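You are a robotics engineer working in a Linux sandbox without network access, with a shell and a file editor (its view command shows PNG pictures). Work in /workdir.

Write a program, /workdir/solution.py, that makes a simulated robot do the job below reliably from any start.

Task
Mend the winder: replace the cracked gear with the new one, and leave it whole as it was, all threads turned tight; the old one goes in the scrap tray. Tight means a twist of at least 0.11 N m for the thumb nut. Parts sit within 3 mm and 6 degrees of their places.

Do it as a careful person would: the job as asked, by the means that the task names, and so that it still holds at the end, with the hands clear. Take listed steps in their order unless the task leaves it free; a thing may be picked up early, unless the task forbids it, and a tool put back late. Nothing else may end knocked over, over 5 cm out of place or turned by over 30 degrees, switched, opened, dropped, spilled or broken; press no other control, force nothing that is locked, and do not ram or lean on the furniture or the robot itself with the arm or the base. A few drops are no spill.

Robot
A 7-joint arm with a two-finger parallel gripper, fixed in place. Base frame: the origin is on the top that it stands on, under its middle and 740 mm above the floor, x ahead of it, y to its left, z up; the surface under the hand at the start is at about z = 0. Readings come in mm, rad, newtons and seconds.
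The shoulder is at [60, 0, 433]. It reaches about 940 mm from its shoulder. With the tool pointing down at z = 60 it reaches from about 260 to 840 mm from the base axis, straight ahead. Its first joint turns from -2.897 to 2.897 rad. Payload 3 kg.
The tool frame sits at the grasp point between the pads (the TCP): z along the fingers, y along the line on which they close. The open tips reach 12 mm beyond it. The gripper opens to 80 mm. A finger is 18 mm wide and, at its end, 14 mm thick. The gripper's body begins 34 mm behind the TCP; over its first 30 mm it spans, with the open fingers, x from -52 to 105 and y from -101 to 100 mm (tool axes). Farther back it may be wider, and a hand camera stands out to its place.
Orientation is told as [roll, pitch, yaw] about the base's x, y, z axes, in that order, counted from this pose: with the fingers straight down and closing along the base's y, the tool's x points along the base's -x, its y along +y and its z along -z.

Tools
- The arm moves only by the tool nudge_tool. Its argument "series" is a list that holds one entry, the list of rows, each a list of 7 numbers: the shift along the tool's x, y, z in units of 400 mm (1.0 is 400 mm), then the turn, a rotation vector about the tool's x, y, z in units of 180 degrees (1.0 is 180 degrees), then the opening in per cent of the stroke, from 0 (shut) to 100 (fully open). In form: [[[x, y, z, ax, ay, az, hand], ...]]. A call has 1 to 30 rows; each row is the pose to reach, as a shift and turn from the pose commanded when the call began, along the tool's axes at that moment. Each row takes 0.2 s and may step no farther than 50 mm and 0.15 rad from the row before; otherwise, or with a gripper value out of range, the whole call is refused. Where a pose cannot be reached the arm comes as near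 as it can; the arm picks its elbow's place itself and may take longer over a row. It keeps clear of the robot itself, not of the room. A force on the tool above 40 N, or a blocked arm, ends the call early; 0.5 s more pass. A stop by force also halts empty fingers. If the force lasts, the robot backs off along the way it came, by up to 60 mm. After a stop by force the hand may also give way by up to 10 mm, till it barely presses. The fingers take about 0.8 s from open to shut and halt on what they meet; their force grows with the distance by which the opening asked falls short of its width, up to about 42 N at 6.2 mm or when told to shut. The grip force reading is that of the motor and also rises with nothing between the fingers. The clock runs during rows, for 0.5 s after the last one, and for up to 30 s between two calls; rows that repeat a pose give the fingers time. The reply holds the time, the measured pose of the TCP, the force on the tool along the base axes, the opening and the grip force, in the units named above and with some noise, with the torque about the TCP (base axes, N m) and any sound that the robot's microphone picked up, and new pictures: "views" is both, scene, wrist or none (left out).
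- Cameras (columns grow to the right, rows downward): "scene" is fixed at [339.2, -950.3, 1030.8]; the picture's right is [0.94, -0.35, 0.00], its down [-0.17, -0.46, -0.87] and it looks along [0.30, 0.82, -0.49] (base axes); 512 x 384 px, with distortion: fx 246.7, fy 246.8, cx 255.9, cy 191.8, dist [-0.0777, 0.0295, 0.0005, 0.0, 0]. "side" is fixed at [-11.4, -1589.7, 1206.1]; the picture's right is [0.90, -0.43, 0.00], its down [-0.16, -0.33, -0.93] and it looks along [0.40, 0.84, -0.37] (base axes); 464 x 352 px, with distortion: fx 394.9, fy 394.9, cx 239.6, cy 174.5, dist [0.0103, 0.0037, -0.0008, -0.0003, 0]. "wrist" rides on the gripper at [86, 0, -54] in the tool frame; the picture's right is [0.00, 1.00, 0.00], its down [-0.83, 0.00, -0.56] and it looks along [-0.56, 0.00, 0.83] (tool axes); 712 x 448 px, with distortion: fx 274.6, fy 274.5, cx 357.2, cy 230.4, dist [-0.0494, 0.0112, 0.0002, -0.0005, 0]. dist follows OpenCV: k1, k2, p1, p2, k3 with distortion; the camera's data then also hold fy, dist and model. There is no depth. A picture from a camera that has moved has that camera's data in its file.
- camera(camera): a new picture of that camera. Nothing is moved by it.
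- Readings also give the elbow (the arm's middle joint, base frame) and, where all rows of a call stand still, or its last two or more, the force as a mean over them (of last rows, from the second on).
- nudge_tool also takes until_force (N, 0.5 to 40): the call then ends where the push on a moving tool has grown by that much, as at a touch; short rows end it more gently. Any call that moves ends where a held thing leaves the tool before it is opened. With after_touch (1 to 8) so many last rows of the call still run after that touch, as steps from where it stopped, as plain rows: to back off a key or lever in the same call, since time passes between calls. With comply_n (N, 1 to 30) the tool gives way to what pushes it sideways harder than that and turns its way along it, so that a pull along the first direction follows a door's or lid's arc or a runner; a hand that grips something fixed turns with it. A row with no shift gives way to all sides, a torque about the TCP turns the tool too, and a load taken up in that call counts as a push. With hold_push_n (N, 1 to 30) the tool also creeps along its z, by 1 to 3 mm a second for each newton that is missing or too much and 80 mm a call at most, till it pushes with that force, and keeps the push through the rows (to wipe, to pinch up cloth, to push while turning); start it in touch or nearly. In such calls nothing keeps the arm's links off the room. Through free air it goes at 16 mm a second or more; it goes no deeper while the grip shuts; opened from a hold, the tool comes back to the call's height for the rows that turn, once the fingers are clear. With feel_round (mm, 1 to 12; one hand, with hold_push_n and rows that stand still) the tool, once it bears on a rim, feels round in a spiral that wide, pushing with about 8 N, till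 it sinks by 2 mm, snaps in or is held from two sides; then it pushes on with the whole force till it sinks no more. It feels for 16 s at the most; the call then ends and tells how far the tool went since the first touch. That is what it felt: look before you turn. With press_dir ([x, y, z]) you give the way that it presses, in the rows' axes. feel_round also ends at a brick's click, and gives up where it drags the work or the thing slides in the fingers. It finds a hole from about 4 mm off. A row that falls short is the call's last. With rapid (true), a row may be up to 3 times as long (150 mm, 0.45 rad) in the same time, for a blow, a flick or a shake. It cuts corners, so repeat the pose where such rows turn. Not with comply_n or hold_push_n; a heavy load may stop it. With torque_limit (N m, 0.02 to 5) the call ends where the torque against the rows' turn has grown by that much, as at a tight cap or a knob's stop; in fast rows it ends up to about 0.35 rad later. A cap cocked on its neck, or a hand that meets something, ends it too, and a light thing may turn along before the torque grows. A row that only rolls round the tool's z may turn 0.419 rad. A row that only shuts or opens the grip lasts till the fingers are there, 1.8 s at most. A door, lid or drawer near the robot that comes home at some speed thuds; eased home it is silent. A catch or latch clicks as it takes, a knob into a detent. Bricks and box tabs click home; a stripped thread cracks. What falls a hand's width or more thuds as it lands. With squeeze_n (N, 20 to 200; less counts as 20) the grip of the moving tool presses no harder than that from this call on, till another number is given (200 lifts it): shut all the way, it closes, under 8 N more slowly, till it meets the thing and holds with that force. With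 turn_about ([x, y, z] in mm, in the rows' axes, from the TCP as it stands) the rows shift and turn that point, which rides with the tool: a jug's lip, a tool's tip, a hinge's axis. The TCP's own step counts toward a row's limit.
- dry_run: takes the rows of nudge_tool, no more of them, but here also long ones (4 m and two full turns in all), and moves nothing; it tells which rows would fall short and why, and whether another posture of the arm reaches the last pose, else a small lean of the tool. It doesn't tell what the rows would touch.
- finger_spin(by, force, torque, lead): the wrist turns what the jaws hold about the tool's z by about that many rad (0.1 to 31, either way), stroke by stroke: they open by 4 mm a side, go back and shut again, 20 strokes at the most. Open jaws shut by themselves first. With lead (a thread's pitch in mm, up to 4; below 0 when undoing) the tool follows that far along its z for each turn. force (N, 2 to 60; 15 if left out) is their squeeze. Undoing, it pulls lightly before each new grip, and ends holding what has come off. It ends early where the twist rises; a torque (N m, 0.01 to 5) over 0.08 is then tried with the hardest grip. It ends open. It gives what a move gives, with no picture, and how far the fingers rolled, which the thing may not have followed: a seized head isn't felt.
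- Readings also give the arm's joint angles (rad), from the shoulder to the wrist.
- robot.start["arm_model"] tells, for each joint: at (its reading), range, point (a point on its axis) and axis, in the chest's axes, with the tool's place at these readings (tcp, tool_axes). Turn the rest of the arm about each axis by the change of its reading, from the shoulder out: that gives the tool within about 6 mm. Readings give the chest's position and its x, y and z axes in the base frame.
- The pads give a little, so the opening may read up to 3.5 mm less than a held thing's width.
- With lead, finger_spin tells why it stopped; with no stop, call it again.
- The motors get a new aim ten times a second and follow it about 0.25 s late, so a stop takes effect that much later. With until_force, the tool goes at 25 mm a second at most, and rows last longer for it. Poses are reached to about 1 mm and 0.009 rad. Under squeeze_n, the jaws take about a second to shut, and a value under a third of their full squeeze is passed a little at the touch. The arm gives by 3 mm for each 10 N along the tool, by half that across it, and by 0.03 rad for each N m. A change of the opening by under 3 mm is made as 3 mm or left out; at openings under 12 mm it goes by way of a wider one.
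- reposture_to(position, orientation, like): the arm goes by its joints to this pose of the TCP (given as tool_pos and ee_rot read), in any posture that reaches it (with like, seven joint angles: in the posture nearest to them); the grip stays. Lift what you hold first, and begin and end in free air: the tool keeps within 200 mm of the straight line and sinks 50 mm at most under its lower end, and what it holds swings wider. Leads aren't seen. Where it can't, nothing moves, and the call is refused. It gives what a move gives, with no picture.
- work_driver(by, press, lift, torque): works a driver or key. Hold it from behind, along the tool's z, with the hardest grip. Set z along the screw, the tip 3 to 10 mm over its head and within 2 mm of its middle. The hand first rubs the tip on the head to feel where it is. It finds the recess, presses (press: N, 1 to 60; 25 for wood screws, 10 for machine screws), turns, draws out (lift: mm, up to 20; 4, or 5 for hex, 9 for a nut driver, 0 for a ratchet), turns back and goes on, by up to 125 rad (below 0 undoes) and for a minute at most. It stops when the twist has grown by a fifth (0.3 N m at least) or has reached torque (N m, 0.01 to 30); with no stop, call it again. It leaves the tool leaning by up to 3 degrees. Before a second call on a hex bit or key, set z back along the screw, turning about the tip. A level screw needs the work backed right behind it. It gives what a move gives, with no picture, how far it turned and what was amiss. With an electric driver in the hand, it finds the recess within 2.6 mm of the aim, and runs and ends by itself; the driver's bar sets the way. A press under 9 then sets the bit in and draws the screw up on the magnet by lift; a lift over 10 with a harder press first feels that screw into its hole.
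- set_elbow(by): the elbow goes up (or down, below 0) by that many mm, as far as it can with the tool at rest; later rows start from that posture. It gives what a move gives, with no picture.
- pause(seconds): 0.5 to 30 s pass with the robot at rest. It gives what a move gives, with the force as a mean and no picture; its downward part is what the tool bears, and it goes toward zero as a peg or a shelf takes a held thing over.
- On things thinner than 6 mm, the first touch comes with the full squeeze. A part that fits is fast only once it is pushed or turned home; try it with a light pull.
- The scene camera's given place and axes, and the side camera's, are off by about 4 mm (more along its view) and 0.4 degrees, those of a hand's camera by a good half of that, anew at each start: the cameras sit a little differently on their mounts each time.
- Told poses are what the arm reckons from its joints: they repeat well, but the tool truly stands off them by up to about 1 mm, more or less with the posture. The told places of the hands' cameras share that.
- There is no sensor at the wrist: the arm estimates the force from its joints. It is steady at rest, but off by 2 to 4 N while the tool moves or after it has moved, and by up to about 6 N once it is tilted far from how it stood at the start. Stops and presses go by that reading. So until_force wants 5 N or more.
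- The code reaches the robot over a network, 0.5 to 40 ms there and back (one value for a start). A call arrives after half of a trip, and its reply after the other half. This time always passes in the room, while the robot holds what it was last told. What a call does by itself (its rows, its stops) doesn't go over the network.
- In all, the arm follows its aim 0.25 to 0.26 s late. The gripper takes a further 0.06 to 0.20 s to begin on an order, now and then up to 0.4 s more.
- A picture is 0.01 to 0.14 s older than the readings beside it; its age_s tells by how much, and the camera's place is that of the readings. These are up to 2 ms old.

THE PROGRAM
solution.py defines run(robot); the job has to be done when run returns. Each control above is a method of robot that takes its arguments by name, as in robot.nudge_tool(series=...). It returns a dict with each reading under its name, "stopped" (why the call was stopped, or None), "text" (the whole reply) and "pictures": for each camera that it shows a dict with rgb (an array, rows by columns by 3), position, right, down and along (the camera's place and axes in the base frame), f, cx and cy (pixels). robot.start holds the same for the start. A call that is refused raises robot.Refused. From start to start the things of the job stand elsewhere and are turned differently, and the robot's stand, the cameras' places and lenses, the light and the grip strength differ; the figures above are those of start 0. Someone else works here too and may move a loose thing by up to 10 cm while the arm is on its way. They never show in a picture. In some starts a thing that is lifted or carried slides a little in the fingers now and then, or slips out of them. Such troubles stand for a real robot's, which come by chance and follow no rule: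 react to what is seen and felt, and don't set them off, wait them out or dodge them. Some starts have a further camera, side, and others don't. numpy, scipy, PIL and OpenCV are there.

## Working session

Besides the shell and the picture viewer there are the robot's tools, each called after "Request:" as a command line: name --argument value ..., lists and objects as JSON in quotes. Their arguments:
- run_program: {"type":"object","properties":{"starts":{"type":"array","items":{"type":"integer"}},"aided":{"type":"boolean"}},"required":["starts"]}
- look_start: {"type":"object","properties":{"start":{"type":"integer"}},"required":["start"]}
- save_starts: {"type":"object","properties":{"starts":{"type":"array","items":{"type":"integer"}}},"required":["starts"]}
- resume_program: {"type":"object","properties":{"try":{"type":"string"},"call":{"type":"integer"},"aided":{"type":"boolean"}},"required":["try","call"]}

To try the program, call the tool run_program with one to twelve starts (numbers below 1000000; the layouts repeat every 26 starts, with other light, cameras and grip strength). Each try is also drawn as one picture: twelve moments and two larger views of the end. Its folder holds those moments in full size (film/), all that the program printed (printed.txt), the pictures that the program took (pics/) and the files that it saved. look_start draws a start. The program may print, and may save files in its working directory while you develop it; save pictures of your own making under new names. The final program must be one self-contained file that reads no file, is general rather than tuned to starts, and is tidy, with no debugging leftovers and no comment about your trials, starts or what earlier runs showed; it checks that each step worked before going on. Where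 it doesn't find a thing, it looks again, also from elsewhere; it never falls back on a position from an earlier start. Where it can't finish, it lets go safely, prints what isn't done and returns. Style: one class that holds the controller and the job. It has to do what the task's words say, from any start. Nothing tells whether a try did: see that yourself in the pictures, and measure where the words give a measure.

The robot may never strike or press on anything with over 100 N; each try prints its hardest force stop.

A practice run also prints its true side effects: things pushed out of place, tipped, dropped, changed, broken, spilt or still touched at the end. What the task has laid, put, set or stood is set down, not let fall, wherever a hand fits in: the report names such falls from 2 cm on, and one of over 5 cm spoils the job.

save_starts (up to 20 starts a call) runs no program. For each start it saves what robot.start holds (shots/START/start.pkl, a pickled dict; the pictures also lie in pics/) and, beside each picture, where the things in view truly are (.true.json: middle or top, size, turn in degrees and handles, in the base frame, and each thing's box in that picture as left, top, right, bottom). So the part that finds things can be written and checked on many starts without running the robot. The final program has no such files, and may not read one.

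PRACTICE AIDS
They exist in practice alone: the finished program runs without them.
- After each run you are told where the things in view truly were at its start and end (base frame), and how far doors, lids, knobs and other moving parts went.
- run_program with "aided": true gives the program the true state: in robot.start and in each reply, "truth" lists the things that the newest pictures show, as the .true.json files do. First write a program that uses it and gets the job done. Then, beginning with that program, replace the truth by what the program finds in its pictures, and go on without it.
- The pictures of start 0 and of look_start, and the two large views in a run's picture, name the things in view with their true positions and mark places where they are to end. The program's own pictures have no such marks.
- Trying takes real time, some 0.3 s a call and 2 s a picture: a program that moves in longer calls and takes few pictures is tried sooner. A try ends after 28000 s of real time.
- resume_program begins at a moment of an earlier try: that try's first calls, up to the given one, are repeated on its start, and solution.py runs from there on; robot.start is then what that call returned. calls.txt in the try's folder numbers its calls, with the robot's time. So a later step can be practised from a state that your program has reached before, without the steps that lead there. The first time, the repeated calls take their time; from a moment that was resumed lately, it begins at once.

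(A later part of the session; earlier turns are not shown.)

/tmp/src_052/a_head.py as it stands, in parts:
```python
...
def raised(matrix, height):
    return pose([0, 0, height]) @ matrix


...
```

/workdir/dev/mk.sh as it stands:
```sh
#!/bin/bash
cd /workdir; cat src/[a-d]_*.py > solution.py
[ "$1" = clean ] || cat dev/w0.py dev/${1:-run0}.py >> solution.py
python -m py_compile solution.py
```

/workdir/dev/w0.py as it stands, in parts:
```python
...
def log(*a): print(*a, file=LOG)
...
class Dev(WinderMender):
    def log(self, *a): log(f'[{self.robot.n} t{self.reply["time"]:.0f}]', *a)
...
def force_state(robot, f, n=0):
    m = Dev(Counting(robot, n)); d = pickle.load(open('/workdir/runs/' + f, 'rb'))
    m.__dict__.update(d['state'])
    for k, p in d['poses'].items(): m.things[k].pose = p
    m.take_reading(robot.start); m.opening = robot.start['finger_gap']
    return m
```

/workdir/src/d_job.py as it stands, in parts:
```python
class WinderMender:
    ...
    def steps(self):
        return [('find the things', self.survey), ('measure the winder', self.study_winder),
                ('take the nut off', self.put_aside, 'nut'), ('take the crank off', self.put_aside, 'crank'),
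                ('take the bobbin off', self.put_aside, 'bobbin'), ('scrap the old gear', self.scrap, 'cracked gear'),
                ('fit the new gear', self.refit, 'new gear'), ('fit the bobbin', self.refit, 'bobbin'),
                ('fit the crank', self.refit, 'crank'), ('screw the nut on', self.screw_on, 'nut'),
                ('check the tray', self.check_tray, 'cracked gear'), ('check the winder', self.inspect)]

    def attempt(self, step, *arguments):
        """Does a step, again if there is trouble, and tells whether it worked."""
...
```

```bash
cd /workdir && sed -n 280,600p src/d_job.py
```

```text
        thing, across = self.things[name], turn([0, 0, bearing_of(middle)]) @ [0, 100, 0]
        views = [self.overview(middle + side * across, 120 + radius * 0.8) for side in (-1, 1, 0)]
        if name == 'tray':
            results = [self.seek(name, view, middle, radius) for view in views]
        else:
            guesses = rummage(views, thing.shape, self.placed(name), self.table, middle, radius)
            results = [self.measure(name, views, FALLEN, guess) for guess in guesses]
        results = [result for result in results if result.match >= FOUND and lowest_of(thing.shape, result.pose) > -5]
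        if not results:
            return False
        thing.pose = max(results, key=lambda result: result.match * result.found).pose
        if name == 'nut':
            self.examine_nut()
        if tilt_of(thing.pose) < 0.12 and abs(thing.pose[2, 3]) < 3:
            thing.pose = upright([*thing.pose[:2, 3], 0], yaw_of(thing.pose))
        return True

    def examine_nut(self):
        """The nut looks much the same whichever way up; close pictures tell on which of its faces it rests."""
        nut, others, centred = self.things['nut'], self.placed('nut'), pose([0, 0, -9], turn([0, 0, np.pi / 8]))
        middle = apply(nut.pose, [0, 0, 9])
        views = [self.overview(middle + turn([0, 0, bearing_of(middle)]) @ [0, side, 0], middle[2] + 70)
                 for side in (-70, 70, 0)]
        ground, rests = read_map(height_map(others), middle), []
        for tilt, yaw in ((0, 0), (np.pi, 0), *product((0.93, np.pi / 2), np.arange(12) * np.pi / 6)):
            guess = upright(middle, yaw) @ pose(axes=turn([tilt, 0, 0])) @ centred
            rest = self.measure('nut', views, LOOSE if 0 < tilt < np.pi else LEVEL, guess).pose
            results = [fit([view], nut.shape, rest, others, (1, 1, 1, 0.002, 0.002, 0.05), (4, 2, 2)) for view in views]
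            gap = min(abs(lowest_of(nut.shape, rest) - ground), 3)
            rests.append((sum(result.match ** 3 * result.found for result in results) * (1 - 0.07 * gap), rest))
        nut.pose = self.measure('nut', views, LOOSE, max(rests, key=itemgetter(0))[1]).pose

    def measure_load(self):
        """Measures how the held part sits in the fingers."""
        name, view = self.held, self.look()
        thing = self.things[name]
        result = self.measure(name, [view], LOOSE)
        if result.match < FOUND:
            raise Trouble(f'the {name} does not sit well in the fingers')
        thing.pose = result.pose
        if name == 'new gear':
            self.square_up(view)
        self.in_hand = np.linalg.inv(self.tool) @ thing.pose
        return view

    def survey(self):
        """Looks over the table from above till the winder, the new gear and the tray are plainly seen."""
        self.grip(80)
        self.rise(max(SURVEY_HEIGHT - self.tool[2, 3], 0))
        results, views = dict.fromkeys(('winder', 'new gear', 'tray'), best_of([])), []
        for view in self.overviews():
            fresh = [view]
            for name in [name for name in results if results[name].match < FOUND]:
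                glimpse = best_of(self.seek(name, each, each.camera[:3, 3], 550) for each in fresh)
                if glimpse.match > 0.6 * FOUND:
                    fresh.append(self.overview(glimpse.pose[:3, 3]))
                    results[name] = best_of([results[name], self.seek(name, fresh[-1], glimpse.pose[:3, 3], 120)])
            views += fresh
            if all(result.match >= FOUND for result in results.values()):
                break
        for name, result in results.items():
            if result.match < 0.7 * FOUND:
                raise Trouble(f'the {name} was not found')
            self.things[name].pose = result.pose
        self.chart_table(views)
        self.find_leaflet(views)

    def study_winder(self):
        """Measures the winder, and with it the camera's true place on the hand, from several sides."""
        winder = self.things['winder']
        winder.pose = upright([*winder.pose[:2, 3], 0], yaw_of(winder.pose))
        above = apply(winder.pose, [-35, 0, 180])
        self.heading = min(yaw_of(winder.pose) + np.array([0, np.pi]),
                           key=lambda heading: abs(to_polar(hand_pose(above, heading))[5] - 0.3))
        views = [self.look_from(hand_pose(above, self.heading + swing, lean))
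                 for swing, lean in ((0, -0.45), (-0.8, 0), (0, 0.1), (0.8, 0))]
        result = fit(views, winder.shape, winder.pose, self.placed('winder'), (6, 6, 0.01, 1e-4, 1e-4, 0.1),
                     (12, 8, 4, 2, 2), self.mount)
        if result.match < FOUND:
            raise Trouble('the winder could not be measured')
        self.mount, winder.pose = result.mount, None
        self.things['plate'].pose = self.things['guide'].pose = result.pose
        for name in FITTED:
            self.things[name].pose = result.pose @ at_rest(name, self.things[name].seat)
        for name, thing in self.things.items():
            if hasattr(thing, 'seat'):
                self.seats[name] = upright(apply(result.pose, thing.seat), yaw_of(result.pose))

    # Taking and putting

    def grasps(self, name, goals):
        """Poses of the hand at a part and at one of its goals, each pair with its cost, the easiest first."""
        thing, heights, plans = self.things[name], self.relief(name), []
        others, itself = height_map(self.placed(name)), widened(height_map([thing]), 4)
        points, choices = hand_points(thing.gape - 4), thing.usual
        if self.has_fallen(name):
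            slopes = np.abs(thing.slanted[:, :, 1] @ thing.pose[2])
            choices = thing.slanted[slopes < slopes.min() + 0.25]
        for hold in choices:
            grasp = thing.pose @ hold
            if grasp[2, 2] < -0.5:
                cost, end = min(((effort(heights, goal @ hold, points), goal @ hold) for goal in goals),
                                key=itemgetter(0))
                cost -= min(clearance(others, grasp, points), clearance(itself, grasp, HAND_UNDERSIDE), 0)
                cost += sum(10 for distance, angle in (apart(grasp, other) for other in self.blocked)
                            if distance < 15 and angle < 0.4)
                plans.append((cost + effort(heights, grasp, points), grasp, end))
        return sorted(plans, key=itemgetter(0))

    def least_effort(self, name, goals):
        return min((plan[0] for plan in self.grasps(name, goals)), default=np.inf)

    def plan_grasp(self, name, goals):
        """The easiest pose of the hand at a part from which it can also be brought to one of its goals."""
        for _, grasp, end in self.grasps(name, goals)[:25]:
            if self.can_reach(backed(grasp, 60), grasp, raised(grasp, 60), raised(end, 60), end):
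                return grasp
        raise Trouble(f'the {name} is out of reach')

    def hover(self, name):
        """How far the hand stands back from a grasp, to see the part with the fingers well clear of it."""
        thing = self.things[name]
        return corners_of(thing)[:, 2].max() - apply(thing.pose, thing.grasp)[2] + 45

    def pick(self, name, goals):
        thing, fallen = self.things[name], self.has_fallen(name)
        if self.held:
            self.put_aside(self.held)
        for _ in range(4):
            if name == 'new gear' and radius_of(thing.pose[:3, 3]) > REACH:
                self.draw_nearer(name)
            grasp, expected = self.plan_grasp(name, goals), thing.pose
            self.grip(thing.gape)
            self.travel(backed(grasp, self.hover(name)))
            if self.locate(name):
                better = thing.pose @ np.linalg.inv(expected) @ grasp
                if apart(better, grasp)[0] < 8 and self.close_in(name, better):
                    self.take_hold(name)
                    return self.lift_out(name)
            if self.has_fallen(name) != fallen:
                raise Trouble(f'the {name} lies differently')
        raise Trouble(f'the fingers did not get round the {name}')

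    def close_in(self, name, grasp):
        """Puts the open fingers round a part and tells whether it is between them."""
        thing = self.things[name]
        if not self.move(grasp, 4, until_force=8):
            result = self.measure(name, [self.look()])
            shift = apply(result.pose, thing.grasp) - apply(thing.pose, thing.grasp)
            if result.match >= FOUND and np.linalg.norm(shift) < 5:
                thing.pose, miss = result.pose, grasp[:3, 3] + shift - self.tool[:3, 3]
                if np.linalg.norm(miss[:2]) > 0.8:
                    self.move(pose(miss) @ self.tool)
                return True
        self.blocked.append(grasp)
        self.move(backed(grasp, self.hover(name)), 15)
        return False

    def take_hold(self, name):
        thing = self.things[name]
        self.grip(0)
        if abs(self.reply['finger_gap'] - thing.width) > 4:
            raise Trouble(f'the fingers missed the {name}')
        if name == 'bobbin' and self.on_axle(name, thing.pose):
            self.reckon_pinion()
        self.held, self.in_hand = name, np.linalg.inv(self.tool) @ thing.pose
        self.measure_load()

    def reckon_pinion(self):
        """The bobbin's teeth are hidden; how it is turned on its axle follows from the gear that drives it."""
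        bobbin, yaw = self.things['bobbin'], yaw_of(self.seats['bobbin'])
        name = next(name for name in ('cracked gear', 'new gear') if self.is_fitted(name))
        turned = wrap(yaw_of(self.measure(name, [self.look()]).pose) - yaw, 2 * np.pi / GEAR_TEETH)
        bobbin.pose = upright(bobbin.pose[:3, 3], yaw - turned * GEAR_TEETH / PINION_TEETH)

    def lift_out(self, name):
        """Lifts the load straight off its axle, or off the table and out from under the stand."""
        thing, seat = self.things[name], self.seats[name]
        position = thing.pose[:3, 3]
        if self.on_axle(name, thing.pose):
            if tilt_of(thing.pose) > 0.04:
                self.bring(upright([*seat[:2, 3], max(position[2], seat[2, 3] + 2)], yaw_of(thing.pose)), 1.5)
            for _ in range(3):
                if not self.rise(seat[2, 3] + thing.entry + 8 - thing.pose[2, 3], 3, until_force=15):
                    return
            raise Trouble(f'the {name} does not come off')
        self.rise(15, 5)
        away = off_stand(position)
        short = np.linalg.norm(corners_of(thing)[:, :2] - position[:2], axis=1).max() + 20 - np.linalg.norm(away)
        if short > 0:
            self.move(pose(away / np.linalg.norm(away) * short) @ self.tool, 8)

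    def carry(self, goals, height):
        """Brings the load over the easiest of its goals; returns that goal and the view from there."""
        heights, points = self.relief(), hand_points(self.things[self.held].gape - 4)
        for _ in range(3):
            to_tool = np.linalg.inv(self.in_hand)
            ranked = sorted(goals, key=lambda goal: effort(heights, goal @ to_tool, points))
            goal = next((goal for goal in ranked[:12]
                         if self.can_reach(raised(goal @ to_tool, height), goal @ to_tool)), None)
            if goal is None:
                raise Trouble(f'the place for the {self.held} is out of reach')
            self.travel(raised(goal @ to_tool, height))
            view = self.measure_load()
            distance, angle = apart(self.things[self.held].pose, raised(goal, height))
            if distance < 8 and angle < 0.15:
                return goal, view
        raise Trouble(f'the {self.held} keeps shifting in the fingers')

    def bring(self, goal, step=10, **options):
        """Moves the load straight to a pose and tells whether it was stopped on the way."""
        return self.move(goal @ np.linalg.inv(self.in_hand), step, **options)

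    def let_go(self):
        name, self.held = self.held, None
        self.grip(self.things[name].width + 14)
        self.rise(self.hover(name), 12)

    def set_down(self, goal):
        """Lowers the load, which hangs over its goal, till it stands, and lets go of it."""
        name = self.held
        self.bring(raised(goal, 6), 4, until_force=8)
        self.bring(raised(goal, -4), 1, until_force=6)
        if self.things[name].pose[2, 3] - goal[2, 3] > 8:
            self.blocked.append(goal)
            self.rise(30)
            raise Trouble(f'something is in the way of the {name}')
        self.let_go()
        self.things[name].pose = goal
        if tilt_of(goal) > 0.1:
            self.search(name)
        else:
            self.locate(name)

    def free_places(self, name, rest=np.eye(4)):
        """Poses for a part on a clear patch of the table, near the winder and out of the new gear's way."""
        points, heights = MAP_POINTS[::2, ::2].reshape(-1, 3), self.relief(name)
        to_axle, to_gear, *to_blocked = (np.linalg.norm((points - place[:3, 3])[:, :2], axis=1) for place in (
            self.seats['new gear'], self.things['new gear'].pose, *self.blocked))
        to_tall, to_edge = (read_map(distance_to(mask), points) for mask in (self.clutter > 40, ~self.table))
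        shortfalls = (20 * (74 - read_map(self.room(name), points)), 20 * (150 - to_axle), 20 * (115 - to_tall),
                      8 * (np.abs(radius_of(points) - 490) - 190), 2 * (125 - to_edge),
                      4 * (250 - to_gear) * (name != 'new gear'), *(20 * (80 - distance) for distance in to_blocked))
        costs = to_axle + np.maximum(shortfalls, 0).sum(0)
        hands = {k: hand_pose(points[k] + [0, 0, 18], bearing_of(points[k])) for k in np.argsort(costs)[:2000]}
        spot = points[min(hands, key=lambda k: costs[k] + 20 * max(20 - headroom(heights, hands[k]), 0))]
        corners = corners_of(Record(shape=self.things[name].shape, pose=rest))
        foot = np.append((corners.min(0) + corners.max(0))[:2] / 2, corners[:, 2].min())
        return [upright(spot, yaw) @ pose(-foot) @ rest for yaw in np.arange(16) * np.pi / 8]

    def places_in_tray(self):
        """Poses for the gear on the tray's floor: in its middle, unless the stand overhangs that."""
        tray = self.things['tray'].pose
        spots = [apply(tray, [x, y, TRAY_FLOOR]) for x in (0, -11, 11) for y in (0, -11, 11)]
        spot = max(spots, key=lambda point: min(np.linalg.norm(off_stand(point)), 85))
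        return [upright(spot, yaw) for yaw in np.arange(16) * np.pi / 8]

    def places_on_axle(self, name):
        """Poses for a part on the winder; the held nut's is the one from which a stroke begins."""
        thing, seat = self.things[name], self.seats[name]
        if name == self.held == 'nut':
            return [upright(seat[:3, 3], yaw_of(thing.pose) + self.heading + SWING - heading_of(self.tool))]
        return [seat @ upright((0, 0, 0), 2 * np.pi * k / thing.symmetry) for k in range(thing.symmetry)]

    def has_fallen(self, name):
        """Tells whether a part has tipped over, or has landed on something or close to the gear's axle."""
        place = self.things[name].pose
        if name == self.held or name not in self.seats or self.on_axle(name, place):
            return False
        return tilt_of(place) > 0.3 or place[2, 3] > 9 or self.is_by_axle(name)

    def is_by_axle(self, name):
        return np.linalg.norm((self.things[name].pose - self.seats['new gear'])[:2, 3]) < 110

    def stand_up(self, name):
        """Tips a fallen part upright in stages; out of a tight corner it is first moved as it lies."""
        thing = self.things[name]
        for stage in range(4):
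            tilt, up = tilt_of(thing.pose), np.cross(thing.pose[2, :3], [0, 0, 1])
            hinge = max((hold[:3, 1] for hold in thing.slanted), key=up.dot)
            left = max(tilt - np.clip(tilt - thing.steady, 0.9, 1.35), 0)
            goals = self.free_places(name, pose(axes=turn(hinge * left)))
            if stage == 0 and tilt > 0.3:
                lying = [goal for goal in self.free_places(name, pose(axes=thing.pose[:3, :3]))
                         if np.cos(np.arctan2(goal[1, 2], goal[0, 2]) - bearing_of(goal[:3, 3])) < -0.4]
                if self.least_effort(name, goals) > self.least_effort(name, lying) + 8:
                    goals = lying
            if name == 'nut' and self.is_by_axle(name) and self.is_fitted('crank'):
                if self.least_effort(name, goals) > 15:
                    self.put_aside('crank')
                    continue
            self.pick(name, goals)
            self.set_down(self.carry(goals, 32)[0])
            if not self.has_fallen(name):
                return
        raise Trouble(f'the {name} does not stand up')

    def is_askew(self):
        """Tells whether the load sits too crookedly in the fingers to be fitted."""
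        lean, offset = np.pi - tilt_of(self.in_hand), np.linalg.norm(self.in_hand[:2, 3])
        return lean > 0.09 or offset > 2.5 if self.held == 'nut' else lean > 0.65

    def is_fitted(self, name):
        return self.held != name and self.on_axle(name, self.things[name].pose)

    def draw_nearer(self, name):
        """Slides a gear that lies out of reach toward the robot, with the shut fingers pressed on its face."""
        gear = self.things[name]
        for _ in range(4):
            self.overview(gear.pose[:3, 3], 200)
            self.locate(name)
            centre = gear.pose[:3, 3]
            if radius_of(centre) <= REACH:
                return
            touch, way = self.plan_slide(name)
            self.grip(0)
            self.travel(raised(touch, 45))
            self.locate(name)
            if np.linalg.norm(gear.pose[:3, 3] - centre) > 6:
                continue
            self.move(raised(touch, 6), 8, until_force=8)
```

```bash
cd /workdir && cat dev/w0.py dev/run0.py; echo ------; cat dev/x1.py; echo ------; cat dev/x2.py; echo -----; cat dev/sm.py dev/st.py dev/ed.py; ls -d */ | tail -40
```

```text
# ---- development wrapper
import pickle, time, os, glob, traceback, sys
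np.set_printoptions(precision=2, suppress=True, linewidth=200)
LOG = open('log.txt', 'w', buffering=1)
def log(*a): print(*a, file=LOG)
def show(p): return 'None' if p is None else f'({p[0,3]:.1f},{p[1,3]:.1f},{p[2,3]:.1f} y{np.degrees(yaw_of(p)):.1f} t{np.degrees(tilt_of(p)):.1f})'
LIMIT = [900]; VERBOSE = [0]
class Counting:
    def __init__(s, robot, n): s.r = robot; s.n = n; s.start = robot.start if robot.start['time'] == 0 else dict(robot.start, pictures=dict(wrist=dict(rgb=np.ascontiguousarray(cv2.imread(sorted(glob.glob('/workdir/runs/*_' + os.getcwd().split('_')[-1] + '/pics/000_wrist.png'))[0])[..., ::-1])))); s.Refused = robot.Refused
    def __getattr__(s, name):
        def call(**kw):
            s.n += 1
            if s.n > LIMIT[0]: raise SystemExit('too many calls')
            r = getattr(s.r, name)(**kw)
            if VERBOSE[0] and name != 'dry_run':
                log(f'   <{s.n}> t{r["time"]:.1f} n{len(kw.get("series", [[]])[0])}', r['tool_pos'], 'yaw %.1f' % np.degrees(r['ee_rot'][2]), 'gap', r['finger_gap'], 'F', r['force'], 'T', r['ft_torque'][2], 'grip', r['grip_force'], str(r.get('stopped') or '')[:60])
            elif name != 'dry_run' and (r.get('stopped') or any(w in r['text'] for w in ('short', 'sound', 'heard', 'thud', 'click', 'crack'))):
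                log(f'   [{s.n}] {name}', {k: v for k, v in kw.items() if k != 'series'}, 'STOP' if r.get('stopped') else '', ' | '.join(x for x in r['text'].split('\n') if not x.startswith(('chest', 'elbow', 'joint', 'stops so', 'time', 'grip_f', 'ee_rot', 'pict', 'ft_t', 'finger_gap')))[:330])
            return r
        return call
class Dev(WinderMender):
    def log(self, *a): log(f'[{self.robot.n} t{self.reply["time"]:.0f}]', *a)
    def truth(self, name):
        name = {'nut': 'thumb nut', 'tray': 'scrap tray', 'winder': 'cracked gear'}.get(name, name)
        for t in self.reply.get('truth') or []:
            if t['name'] == name: return f"true {t.get('centre', t.get('top'))} y{t['yaw']} t{t.get('tilt')}"
        return ''
    def look(self):
        view = super().look()
        pickle.dump(dict(pic=self.reply['pictures']['wrist'], tool=self.tool, gap=self.reply['finger_gap'], mount=self.mount, truth=self.reply.get('truth'),
                         poses={n: t.pose for n, t in self.things.items()}, held=self.held), open(f'v{self.robot.n:03d}.pkl', 'wb'))
        view.number = self.robot.n
        return view
    def measure(self, name, views, spread=None, guess=None):
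        r = super().measure(name, views, spread, guess)
        g = self.things[name].pose if guess is None else guess
        self.best = max(self.best, r.match) if getattr(self, 'quiet', 0) else 0
        if not getattr(self, 'quiet', 0): self.log(f'  measure {name} v{views[0].number} {r.match:.2f}', show(r.pose), 'moved', r.pose[:3, 3] - g[:3, 3], self.truth(name))
        return r
    def seek(self, name, view, *a, **k):
        self.quiet = 1; r = super().seek(name, view, *a, **k); self.quiet = 0
        self.log(f'  seek {name} v{view.number} {r.match:.2f}', show(r.pose), self.truth(name))
        return r
    def travel(self, target):
        try: super().travel(target)
        finally: self.log('  travel', to_polar(target), 'q', np.array(self.reply['joint angles']))
    def plan_grasp(self, name, *a):
        g = super().plan_grasp(name, *a); self.log('  grasp', name, to_polar(g), 'hold', show(np.linalg.inv(self.things[name].pose) @ g @ pose(axes=DOWN))); return g
    def examine(self, name, middle, radius):
        self.quiet = 1; t = time.process_time(); ok = super().examine(name, middle, radius); self.quiet = 0
        self.log(f'  examine {name} v{self.robot.n} {ok} best {self.best:.2f}', middle, radius, show(self.things[name].pose), self.truth(name), 'cpu %.1f' % (time.process_time() - t)); self.best = 0
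        return ok
    best = 0
    def find_leaflet(self, views):
        t = time.process_time(); super().find_leaflet(views); self.log('  leaflet', show(self.things['leaflet'].pose), self.truth('leaflet'), 'cpu %.1f' % (time.process_time() - t))
    def attempt(self, step, *a):
        def logged(*a):
            try: step(*a)
            except (Trouble, self.robot.Refused) as e:
                self.log('TROUBLE', e); raise
        t = time.process_time()
        ok = super().attempt(logged, *a)
        names = [s[1:] for s in self.steps()]
        if ok and (step, *a) in names:
            self.save(names.index((step, *a))); log('   cpu', round(time.process_time() - t, 1), 'mount', self.mount[:3, 3])
        return ok
    first = 0
    def pull_tight(self):
        VERBOSE[0] = 1; r = super().pull_tight(); VERBOSE[0] = 0
        return r
    def let_go(self):
        self.log('  let go', self.held, show(self.things[self.held].pose), self.reply['force'], self.reply['ft_torque'], self.reply['joint angles'])
        super().let_go()
    def save(self, k):
        pickle.dump(dict(step=k, n=self.robot.n, time=self.reply['time'], state={a: v for a, v in self.__dict__.items() if a not in ('robot', 'reply', 'things')},
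                         poses={n: t.pose for n, t in self.things.items()}), open(f'state{k}.pkl', 'wb'))
        self.log(f'=== step {k} done')
def revive(robot):
    m = Dev(Counting(robot, 0)); k = 0
    if robot.start['time'] > 0:
        start = os.getcwd().split('_')[-1]
        for f in sorted(glob.glob(f'/workdir/runs/*_{start}/state*.pkl'), reverse=True):
            d = pickle.load(open(f, 'rb'))
            if abs(d['time'] - robot.start['time']) < 1.5 and np.linalg.norm(d['state']['tool'][:3, 3] - robot.start['tool_pos']) < 3:
                m.__dict__.update(d['state']); k = d['step'] + 1; m.robot.n = d['n']
                for n, p in d['poses'].items(): m.things[n].pose = p
                print('revived', f); break
        else: raise SystemExit('no state')
    return m, k
def force_state(robot, f, n=0):
    m = Dev(Counting(robot, n)); d = pickle.load(open('/workdir/runs/' + f, 'rb'))
    m.__dict__.update(d['state'])
    for k, p in d['poses'].items(): m.things[k].pose = p
    m.take_reading(robot.start); m.opening = robot.start['finger_gap']
    return m
def run(robot):
    m, first = revive(robot)
    steps = m.steps()[first:]
    while steps and m.attempt(*steps[0][1:]): steps.pop(0)
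    m.withdraw()
    print('LEFT', [s[0] for s in steps]); m.log('LEFT', [s[0] for s in steps])
------

def run(robot):
    m = force_state(robot, '053_start338/state1.pkl', 171)
    m.things['nut'].pose = upright((569.5, 218, 32.5), np.radians(-167.9))
    m.log(to_polar(m.tool), m.reply['joint angles'])
    dry = m.robot.r.dry_run
    for _, grasp, end in m.grasps('nut', m.free_places('nut'))[:3]:
        targets = backed(grasp, 60), grasp, raised(grasp, 60), raised(end, 60), end
        ends = [to_polar(target) for target in (m.tool, *targets)]
        path = np.concatenate([np.linspace(start, end, 6)[1:] for start, end in zip(ends, ends[1:])])
        m.log(ends[1], ends[-1], dry(series=[[m.row(np.linalg.inv(m.tool) @ from_polar(point)) for point in path]])['text'][:500])
------


ATTEMPTS = 14
class Dropper(Dev):
    drops = {}
    def align(self, name):
        self.arm = True
        try: return super().align(name)
        finally: self.arm = False
    arm = False
    def travel0(self, t): super().travel(t)
    def travel(self, target):
        name = self.held
        if self.arm and name and self.drops.get(name):
            kind = self.drops[name].pop(0)
            path = paced(self.route(target), 18)
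            d = np.array([np.linalg.norm(from_polar(p)[:2, 3] - target[:2, 3]) for p in path])
            want = self.rng.uniform(8, 90) if name != 'bobbin' else 130; k = int(np.argmax(d < want))
            if kind:
                t = to_polar(self.tool); t[3:5] = 0, -kind; t[5] = self.rng.uniform(-1, 1); t[0] = np.clip(t[0], 380, 520); t = from_polar(t)
                t = raised(t, max(lack_of_height(self.relief(), t, self.underside()), 0))
                self.travel0(t); path = [to_polar(t)] * (k + 2)
            else:
                self.follow([from_polar(p) for p in path[:max(k - 2, 1)]])
            self.held = None; self.opening = self.things[name].width + 16
            self.follow([from_polar(p) for p in path[max(k - 2, 1):k + 1]] or [self.tool]); self.send([self.row()] * 3)
            self.things[name].pose = self.tool @ self.in_hand; self.lost = name
            self.log('DROP', name, kind, show(self.things[name].pose), 'd', round(want), [x for x in self.reply['text'].split('\n') if 'thud' in x])
            raise Trouble('dropped')
        super().travel(target)
def run(robot):
    LIMIT[0] = 2500
    m, first = revive(robot); m.__class__ = Dropper
    m.rng = np.random.default_rng(int(os.getcwd().split('start')[-1]))
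    m.drops = {'nut': [0, 0, 1.0, 0, -0.9, 0]}
    steps = m.steps()[first:]
    m.tighten_nut = lambda: None
    m.save = lambda k: None
    m.attempt(*steps[0][1:])
    m.log('LEFT', m.drops)
-----
"summary of the latest n runs"
import sys,glob,re,os
n=int(sys.argv[1]) if len(sys.argv)>1 else 1
for d in sorted(glob.glob('/workdir/runs/[0-9]*'))[-n:]:
    if not os.path.exists(d+'/log.txt'): print(d,'no log'); continue
    L=open(d+'/log.txt').read().split('\n')
    steps=[re.search(r't(\d+)',l).group(1) for l in L if '=== step' in l]
    ms=sorted((float(m.group(3)),m.group(1),m.group(2)) for l in L for m in [re.search(r'measure (.*?) (v\d+) (\d\.\d+)',l)] if m)
    print('##',os.path.basename(d),'steps',' '.join(steps),'| low',' '.join(f'{b[:7]}:{c}:{a}' for a,b,c in ms[:4]))
    shown=0
    for l in L:
        if 'TROUBLE' in l or 'LEFT' in l or 'passed its limit' in l or 'short' in l or 'thud' in l or 'examine' in l or 'DROP' in l:
            shown+=1
            if shown<=int(os.environ.get('N',12)): print('    ',l[:190])
    print('    ',open(d+'/printed.txt').read().strip()[-120:].replace('\n',' / '))
import glob,re,sys,os
for d in sorted(glob.glob('/workdir/runs/[0-9]*'))[-int(sys.argv[1]):]:
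    try: L=open(d+'/log.txt').read()
    except: continue
    if '=== step 8' not in L: continue
    a,b=L.split('=== step 8 done')[:2]
    cr=re.findall(r'measure crank.*?\((.*?) y(\S+) t(\S+)\)',a)
    t=b.split('=== step 9')[0]
    stops=t.count('torque grew')
    nz=re.findall(r'measure nut.*?\(.*?,.*?,(.*?) y(\S+) t',t)
    e=re.findall(r'measure crank.*?\(.*?,.*?,(.*?) y(\S+) t(\S+)\)',b)
    g=re.findall(r'measure new gear.*?\(.*?,.*?,(.*?) y(\S+) t(\S+)\)',b)
    T=re.findall(r' T (\S+) grip',t)
    print(os.path.basename(d),'droop',cr[-1][2] if cr else None,'stops',stops,'nutz',[z for z,y in nz[-4:]],'yaw',nz[-1][1] if nz else '', 'crank end',e[0] if e else None,'gear',g[0][0] if g else None,'T',' '.join(T[-6:]))
def sub(f,a,b,n=1):
    f='/workdir/src/'+f if not f.startswith('/') else f
    s=open(f).read()
    assert s.count(a)>=1,('missing',a)
    assert n!=1 or s.count(a)==1,('many',a)
    open(f,'w').write(s.replace(a,b))
def fn(f,name,text):
    "replace a def (method or function) by text"
    import re
    f='/workdir/src/'+f; s=open(f).read()
    m=re.search(r'^( *)def '+name+r'\(',s,re.M); ind=m.group(1)
    e=re.search(r'^'+(r' {0,%d}'%len(ind))+r'[^ \n]',s[m.end():].split('\n',1)[1],re.M)
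    end=len(s) if e is None else m.end()+len(s[m.end():].split('\n',1)[0])+1+e.start()
    old=s[m.start():end]; gap=old[len(old.rstrip('\n')):]
    open(f,'w').write(s[:m.start()]+(text.strip('\n')+gap if text.strip() else '')+s[end:])
__pycache__/
dev/
pics/
runs/
shots/
src/
start0/
```

```bash
cd /workdir && bash dev/mk.sh && grep -n "=== step" runs/053_start338/log.txt; ls runs | tail -15; grep -n "TROUBLE" runs/053_start338/log.txt | head
```

```text
18:[24 t36] === step 0 done
24:[37 t58] === step 1 done
052_start333
052_start337
053_start338
053_start341
053_start344
053_start346
053_start348
053_start350
053_start351
053_start354
053_start356
053_start357
053_start360
053_start362
054_start338
32:[119 t206] TROUBLE the nut slipped out of the fingers
57:[171 t287] TROUBLE the fingers did not get round the nut
58:[179 t287] TROUBLE the nut is out of reach
59:[187 t287] TROUBLE the nut is out of reach
60:[195 t287] TROUBLE the nut is out of reach
```

Request:
run_program --starts '[338]'

```text
start 338: the program ran to its end; ended at 676 s after 386 calls; force stops 0; side effects: none; picture: runs/055_start338/film.png
truly, at the start (base frame, mm): new gear middle [681.0, 446.0, 22.0], turned -62.0 degrees; bobbin middle [491.0, 194.0, 77.0], turned 45.0 degrees; crank middle [563.0, 266.0, 78.0], turned 45.0 degrees; thumb nut middle [548.0, 251.0, 76.0], turned 45.0 degrees; cracked gear middle [548.0, 251.0, 43.0], turned 45.0 degrees; scrap tray top [269.0, -141.0, 4.0], turned 45.0 degrees; leaflet middle [312.0, 340.0, 133.0], turned 34.0 degrees
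truly, at the end (base frame, mm): new gear middle [548.0, 251.0, 43.0], turned -44.0 degrees; bobbin middle [491.0, 194.0, 77.0], turned 40.0 degrees; crank middle [562.0, 267.0, 78.0], turned 46.0 degrees; thumb nut middle [548.0, 251.0, 76.0], turned 65.0 degrees; cracked gear middle [268.0, -141.0, 26.0], turned -22.0 degrees; scrap tray top [269.0, -141.0, 4.0], turned 45.0 degrees; leaflet middle [312.0, 340.0, 133.0], turned 34.0 degrees
The nut holds a twist of 0.41 N m.
LEFT []
```

```bash
cd /workdir && N=30 python dev/sm.py 1; sed -n 24,75p runs/055_start338/log.txt | cut -c1-200
```

```text
## 055_start338 steps 46 69 227 256 287 323 387 419 445 654 661 673 | low cracked:v161:0.49 crank:v136:0.73 crank:v152:0.75 crank:v260:0.76
     [386 t676] LEFT []
     The nut holds a twist of 0.41 N m. / LEFT []
[32 t46] === step 0 done
   cpu 16.2 mount [0. 0. 0.]
[34 t58]   travel [514.97   0.46 180.    -0.15   0.43   0.33] q [ 0.32  0.53  0.18  1.99 -0.24  1.08 -0.13]
[37 t61]   travel [514.97   0.46 180.    -0.     0.    -0.47] q [ 0.35  0.36  0.09  2.34 -0.09  0.44  0.52]
[40 t65]   travel [514.97   0.46 180.     0.03  -0.09   0.33] q [ 0.15  0.37  0.27  2.4  -0.19  0.31 -0.21]
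[43 t68]   travel [514.97   0.46 180.    -0.     0.     1.13] q [ 0.01  0.4   0.41  2.33 -0.35  0.46 -0.89]
[44 t69] === step 1 done
   cpu 1.2 mount [ 0.08 -1.36 -2.64]
[47 t75]   travel [548.37   0.48 115.    -0.     0.    -0.47] q [ 0.41  0.59  0.06  2.18 -0.08  0.37  0.52]
[48 t76]   measure nut v48 0.87 (546.6,251.9,67.2 y45.2 t0.0) moved [-0.52  0.03  0.16] 
[50 t79]   measure nut v50 0.84 (546.9,252.0,67.2 y44.6 t0.1) moved [ 0.33  0.14 -0.01] 
[121 t211]   measure nut v121 0.84 (546.2,253.3,76.7 y114.0 t0.7) moved [-0.7   1.29  0.38] 
[125 t218]   travel [528.27   0.19  49.51  -0.01  -0.01   0.18] q [ 0.1   0.74  0.06  2.18 -0.21  0.21 -0.02]
[126 t219]   measure nut v126 0.86 (580.5,100.5,31.0 y43.5 t1.0) moved [ 0.15  0.07 -0.76] 
   [128] nudge_tool {'until_force': 6} STOP tool_pos: [578.9, 99.1, 17.9] | force: [0.8, -0.4, 0.1] | stopped in row 11: the force on the tool changed by as much as was asked; the commanded pose now l
[128 t224]   let go nut (579.9,100.1,-0.3 y44.7 t0.1) [0.8, -0.4, 0.1] [0.04, 0.22, 0.03] [0.098, 0.827, 0.056, 2.124, -0.222, 0.197, -0.037]
[131 t227]   measure nut v131 0.82 (579.6,100.2,-0.4 y45.1 t0.0) moved [-0.37  0.21 -0.44] 
[131 t227] === step 2 done
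   cpu 1.5 mount [ 0.08 -1.36 -2.64]
[132 t227]   grasp crank [593.96   0.5   89.06  -0.02   0.07   0.29] hold (45.3,-0.0,35.0 y-0.0 t0.0)
[135 t232]   travel [597.67   0.5  144.14  -0.02   0.07   0.28] q [ 0.28  0.64  0.23  1.96 -0.26  0.64 -0.11]
[136 t232]   measure crank v136 0.73 (548.7,253.2,54.4 y45.1 t2.8) moved [ 1.58  1.29 -2.9 ] 
[138 t237]   measure crank v138 0.89 (547.2,252.2,56.6 y45.0 t4.3) moved [-1.51 -1.03  2.15] 
[141 t240]   measure crank v141 0.89 (547.2,251.6,56.9 y46.3 t5.1) moved [-0.   -0.54  0.29] 
[146 t248]   travel [677.07   0.3   67.42   0.01  -0.13   0.08] q [ 0.19  0.94  0.1   1.69 -0.17  0.4   0.02]
[147 t248]   measure crank v147 0.88 (666.3,179.6,31.9 y23.0 t0.6) moved [ 0.33 -0.31 -0.17] 
   [149] nudge_tool {'until_force': 6} STOP tool_pos: [708.1, 197.2, 36.1] | force: [-0.8, -1.5, 0.3] | stopped in row 11: the force on the tool changed by as much as was asked; the commanded pose now
[149 t253]   let go crank (665.9,180.2,0.9 y22.4 t0.2) [-0.8, -1.5, 0.3] [0.03, 0.04, 0.09] [0.208, 1.014, 0.084, 1.637, -0.178, 0.374, 0.042]
[152 t256]   measure crank v152 0.75 (665.8,180.4,0.2 y22.3 t0.0) moved [0.32 0.12 0.19] 
[152 t256] === step 3 done
   cpu 1.9 mount [ 0.08 -1.36 -2.64]
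[153 t256]   grasp bobbin [471.87   0.42 116.    -0.     0.     0.1 ] hold (0.0,-0.0,95.0 y-15.0 t0.0)
[156 t261]   travel [471.87   0.42 178.    -0.     0.     0.1 ] q [ 0.2   0.29  0.2   2.48 -0.16  0.38  0.02]
[157 t262]   measure bobbin v157 0.94 (489.8,194.5,21.1 y45.1 t0.1) moved [-0.06 -0.07  0.1 ] 
[159 t266]   measure bobbin v159 0.93 (490.0,194.8,20.6 y45.1 t0.1) moved [ 0.12  0.38 -0.47] 
[161 t268]   measure cracked gear v161 0.49 (547.8,253.0,21.1 y55.4 t0.1) moved [0.69 1.1  0.06] 
[162 t270]   measure bobbin v162 0.94 (489.9,194.5,20.8 y41.4 t0.7) moved [-0.04 -0.37  0.2 ] 
[166 t278]   travel [457.22   0.08 127.17   0.01   0.     0.12] q [-0.02  0.41  0.08  2.5  -0.09  0.24 -0.07]
[167 t279]   measure bobbin v167 0.96 (514.7,36.9,24.3 y22.7 t0.9) moved [-0.69  1.03 -7.25] 
   [169] nudge_tool {'until_force': 6} STOP tool_pos: [515.6, 35.1, 102.2] | force: [1.3, -0.9, 1.8] | stopped in row 9: the force on the tool changed by as much as was asked; the commanded pose now l
[169 t283]   let go bobbin (516.0,36.1,-0.2 y22.7 t0.1) [1.3, -0.9, 1.8] [0.04, 0.22, 0.11] [0.01, 0.49, 0.044, 2.48, -0.112, 0.168, -0.045]
[172 t287]   measure bobbin v172 0.96 (516.0,35.9,-0.2 y22.5 t0.1) moved [-0.   -0.09 -0.18] 
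[172 t287] === step 4 done
   cpu 2.0 mount [ 0.08 -1.36 -2.64]
[173 t287]   grasp cracked gear [548.37   0.48  48.8   -0.09   0.29   0.31] hold (-0.0,-0.0,27.8 y-0.0 t17.2)
[176 t291]   travel [566.15   0.49 109.04  -0.09   0.29   0.3 ] q [ 0.33  0.73  0.18  1.87 -0.28  0.85 -0.09]
[177 t292]   measure cracked gear v177 0.92 (547.1,252.0,21.2 y46.2 t0.0) moved [-0.04  0.1   0.23] 
[179 t297]   measure cracked gear v179 0.86 (547.0,252.0,21.3 y46.3 t0.1) moved [-0.01  0.05  0.02] 
[181 t299]   measure cracked gear v181 0.88 (546.6,251.8,21.1 y46.2 t0.0) moved [-0.45 -0.23 -0.18] 
[187 t314]   travel [249.44  -0.6   62.81  -0.06   0.29   0.21] q [-0.44  0.47 -0.1   2.87 -0.01  0.1  -0.15]
[188 t314]   measure cracked gear v188 0.85 (265.0,-140.0,35.5 y-22.3 t0.3) moved [-0.71  0.18  0.19] 
[188 t314]   measure tray v188 0.81 (266.4,-139.9,0.9 y45.1 t0.2) moved [1.15 0.44 2.13] 
```

View /workdir/runs/055_start338/film.png

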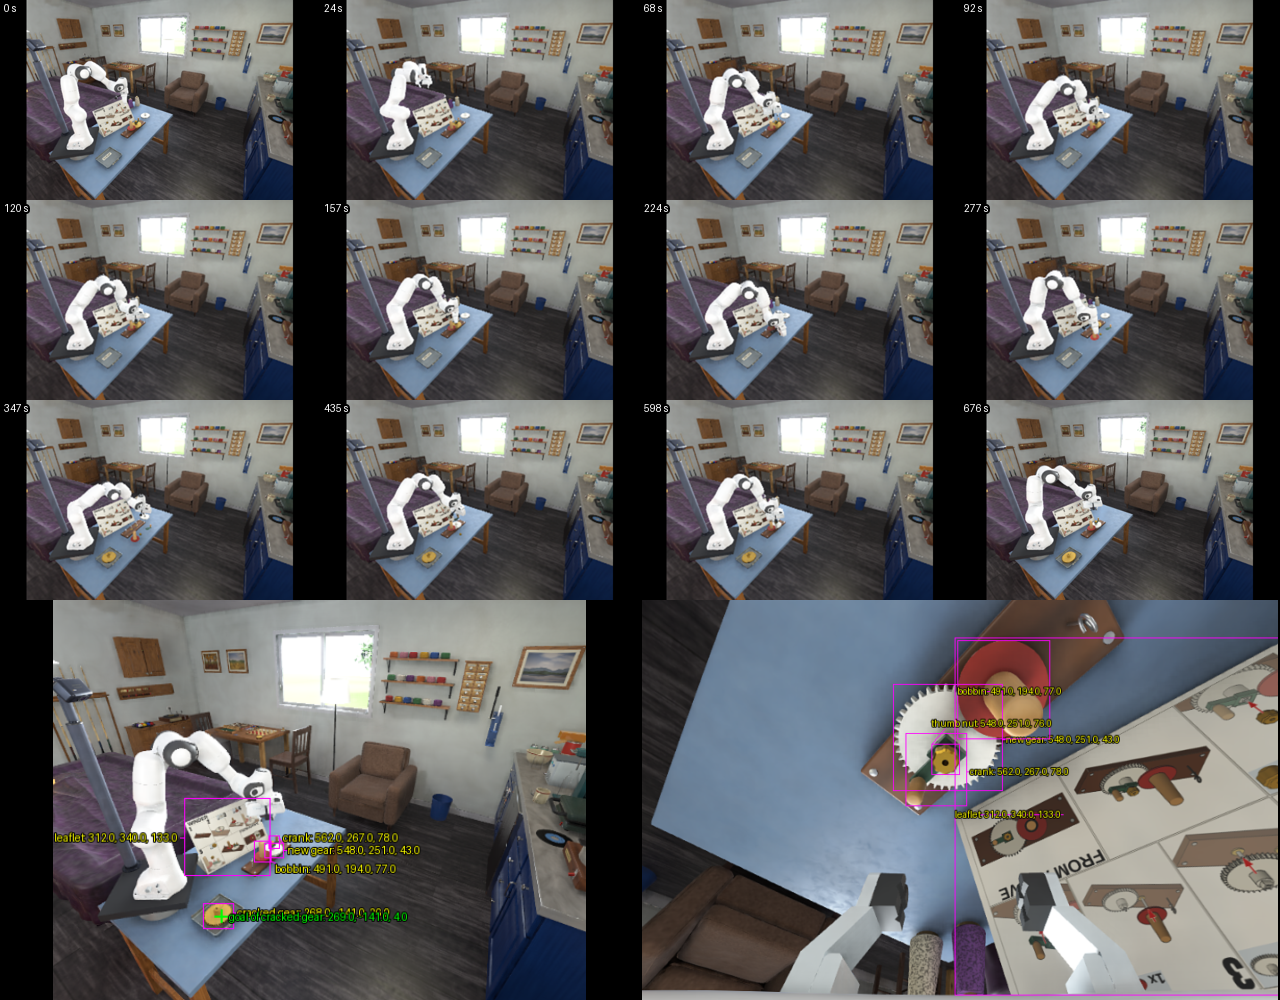

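```bash
cd /workdir && sed -n 25,57p runs/053_start338/log.txt | cut -c1-220; cat > dev/x1.py <<'E'

def run(robot):
    m = force_state(robot, '053_start338/state1.pkl', 119)
    m.things['nut'].pose = raised(m.things['nut'].pose, 20); m.lost = 'nut'; m.opening = 0
    m.save = lambda k: m.log('=== done', k)
    for step in m.steps()[2:5]:
        if not m.attempt(*step[1:]): break
    m.log('LEFT')
E
bash dev/mk.sh x1
```

```text
   cpu 1.2 mount [-0.15 -1.28 -2.68]
[40 t64]   travel [548.47   0.48 115.    -0.     0.    -0.47] q [ 0.55  0.59 -0.06  2.18  0.1   0.37  0.41]
[41 t65]   measure nut v41 0.86 (546.5,251.8,67.4 y45.0 t0.0) moved [-0.8   0.04  0.44] 
[43 t68]   measure nut v43 0.87 (546.9,251.8,67.4 y44.6 t0.1) moved [ 0.43 -0.08 -0.02] 
[116 t203]   measure nut v116 0.86 (546.6,254.1,76.6 y113.8 t0.5) moved [-0.42  2.35 -0.04] 
   [119] nudge_tool {} STOP tool_pos: [580.1, 191.0, 121.3] | force: [0.7, -0.1, 0.4] | stopped in row 6: the held thing left the tool; the commanded pose is now the measured one
[119 t206]   travel [528.21   0.19  49.47  -0.    -0.01   0.58] q [ 0.04  0.61  0.27  2.15 -0.4   0.42 -0.6 ]
[119 t206] TROUBLE the nut slipped out of the fingers
[121 t209]   travel [450.     0.35 167.01  -0.     0.     0.  ] q [ 0.14  0.28  0.18  2.55 -0.17  0.32  0.13]
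[124 t212]   travel [583.9    0.18 224.     0.     0.25   0.  ] q [ 0.05  0.52  0.14  1.87 -0.08  1.01  0.06]
[127 t216]   travel [583.9    0.53 224.    -0.     0.25   0.  ] q [ 0.28  0.53  0.27  1.87 -0.16  1.01  0.1 ]
[130 t219]   travel [574.96   0.35 224.     0.     0.26   0.  ] q [ 0.17  0.5   0.2   1.9  -0.11  1.02  0.08]
[133 t232]   travel [578.76   0.28 113.31   0.     0.26   0.  ] q [ 0.14  0.73  0.14  1.85 -0.14  0.83  0.08]
[136 t235]   travel [578.76   0.53 135.17  -0.     0.26   0.  ] q [ 0.31  0.69  0.23  1.87 -0.19  0.86  0.12]
[139 t239]   travel [574.36   0.4  113.31   0.     0.26   0.  ] q [ 0.23  0.72  0.17  1.87 -0.16  0.83  0.1 ]
[140 t240]   examine nut v140 True best 0.79 [580.43 192.7  103.87] 130 (569.8,218.0,33.5 y-168.4 t0.6)  cpu 21.1
[141 t240]   grasp nut [554.37   0.4   51.46  -0.01  -0.01  -0.59] hold (0.0,0.0,18.0 y157.5 t0.0)
[144 t257]   travel [554.13   0.41  96.57  -0.01  -0.01  -0.59] q [ 0.37  0.65  0.03  2.15 -0.08  0.34  0.66]
[145 t258]   measure nut v145 0.82 (570.0,218.3,32.9 y-168.7 t0.6) moved [ 0.26  0.21 -0.57] 
   [146] nudge_tool {'until_force': 8} STOP tool_pos: [570.3, 217.9, 76.5] | force: [0.9, -1.7, 1.7] | stopped in row 8: the force on the tool changed by as much as was asked; the commanded pose now lies on the row's lin
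[149 t261]   grasp nut [554.69   0.4   50.89  -0.01  -0.     0.19] hold (-0.0,-0.0,18.0 y-157.5 t0.0)
[152 t265]   travel [554.47   0.41  95.99  -0.01  -0.     0.18] q [ 0.21  0.66  0.16  2.14 -0.3   0.36  0.03]
[153 t266]   measure nut v153 0.77 (570.5,218.8,32.8 y-167.0 t0.5) moved [ 0.41  0.52 -0.14] 
   [154] nudge_tool {'until_force': 8} STOP tool_pos: [570.0, 219.2, 88.1] | force: [0.5, -1.5, 0.3] | stopped in row 4: the force on the tool changed by as much as was asked; the commanded pose now lies on the row's lin
[156 t268]   grasp nut [555.27   0.41  50.75  -0.01  -0.     2.57] hold (0.0,-0.0,18.0 y-22.5 t0.0)
[160 t276]   travel [555.04   0.41  95.86  -0.01  -0.     2.57] q [ 0.28  0.65  0.11  2.13 -0.22  0.36 -2.41]
[161 t276]   measure nut v161 0.66 (569.2,219.0,32.6 y-168.8 t0.5) moved [-1.22  0.24 -0.16] 
   [162] nudge_tool {'until_force': 8} STOP tool_pos: [569.9, 218.5, 76.4] | force: [1.7, -0.6, 1.8] | stopped in row 8: the force on the tool changed by as much as was asked; the commanded pose now lies on the row's lin
[164 t280]   grasp nut [554.24   0.41  50.59  -0.01  -0.01   3.32] hold (0.0,0.0,18.0 y22.5 t0.0)
[168 t284]   travel [554.01   0.41  95.7   -0.01  -0.01   3.32] q [ 0.12  0.67  0.24  2.13 -0.43  0.39 -3.02]
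[169 t285]   measure nut v169 0.75 (569.5,218.0,32.5 y-167.9 t0.5) moved [ 0.22 -0.96 -0.07] 
   [170] nudge_tool {'until_force': 8} STOP tool_pos: [568.9, 219.4, 88.1] | force: [0.7, -0.2, 1.2] | stopped in row 4: the force on the tool changed by as much as was asked; the commanded pose now lies on the row's lin
[171 t287] TROUBLE the fingers did not get round the nut
```

Request:
resume_program --try "053_start338" --call 119

```text
start 338: the program ran to its end; ended at 420 s after 129 calls; force stops 0; side effects: none; picture: runs/056_start338/film.png
truly, at the start (base frame, mm): new gear middle [681.0, 446.0, 22.0], turned -62.0 degrees; bobbin middle [491.0, 194.0, 77.0], turned 45.0 degrees; crank middle [563.0, 266.0, 78.0], turned 45.0 degrees; thumb nut middle [548.0, 251.0, 76.0], turned 45.0 degrees; cracked gear middle [548.0, 251.0, 43.0], turned 45.0 degrees; scrap tray top [269.0, -141.0, 4.0], turned 45.0 degrees; leaflet middle [312.0, 340.0, 133.0], turned 34.0 degrees
truly, at the end (base frame, mm): new gear middle [681.0, 446.0, 22.0], turned -62.0 degrees; bobbin middle [517.0, 35.0, 56.0], turned 21.0 degrees; crank middle [684.0, 187.0, 23.0], turned 45.0 degrees; thumb nut middle [580.0, 99.0, 9.0], turned -180.0 degrees; cracked gear middle [548.0, 251.0, 43.0], turned 45.0 degrees; scrap tray top [269.0, -141.0, 4.0], turned 45.0 degrees; scrap tray middle [269.0, -141.0, 11.0], turned 45.0 degrees; leaflet middle [312.0, 340.0, 133.0], turned 34.0 degrees
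Trouble: the nut slipped out of the fingers.
```

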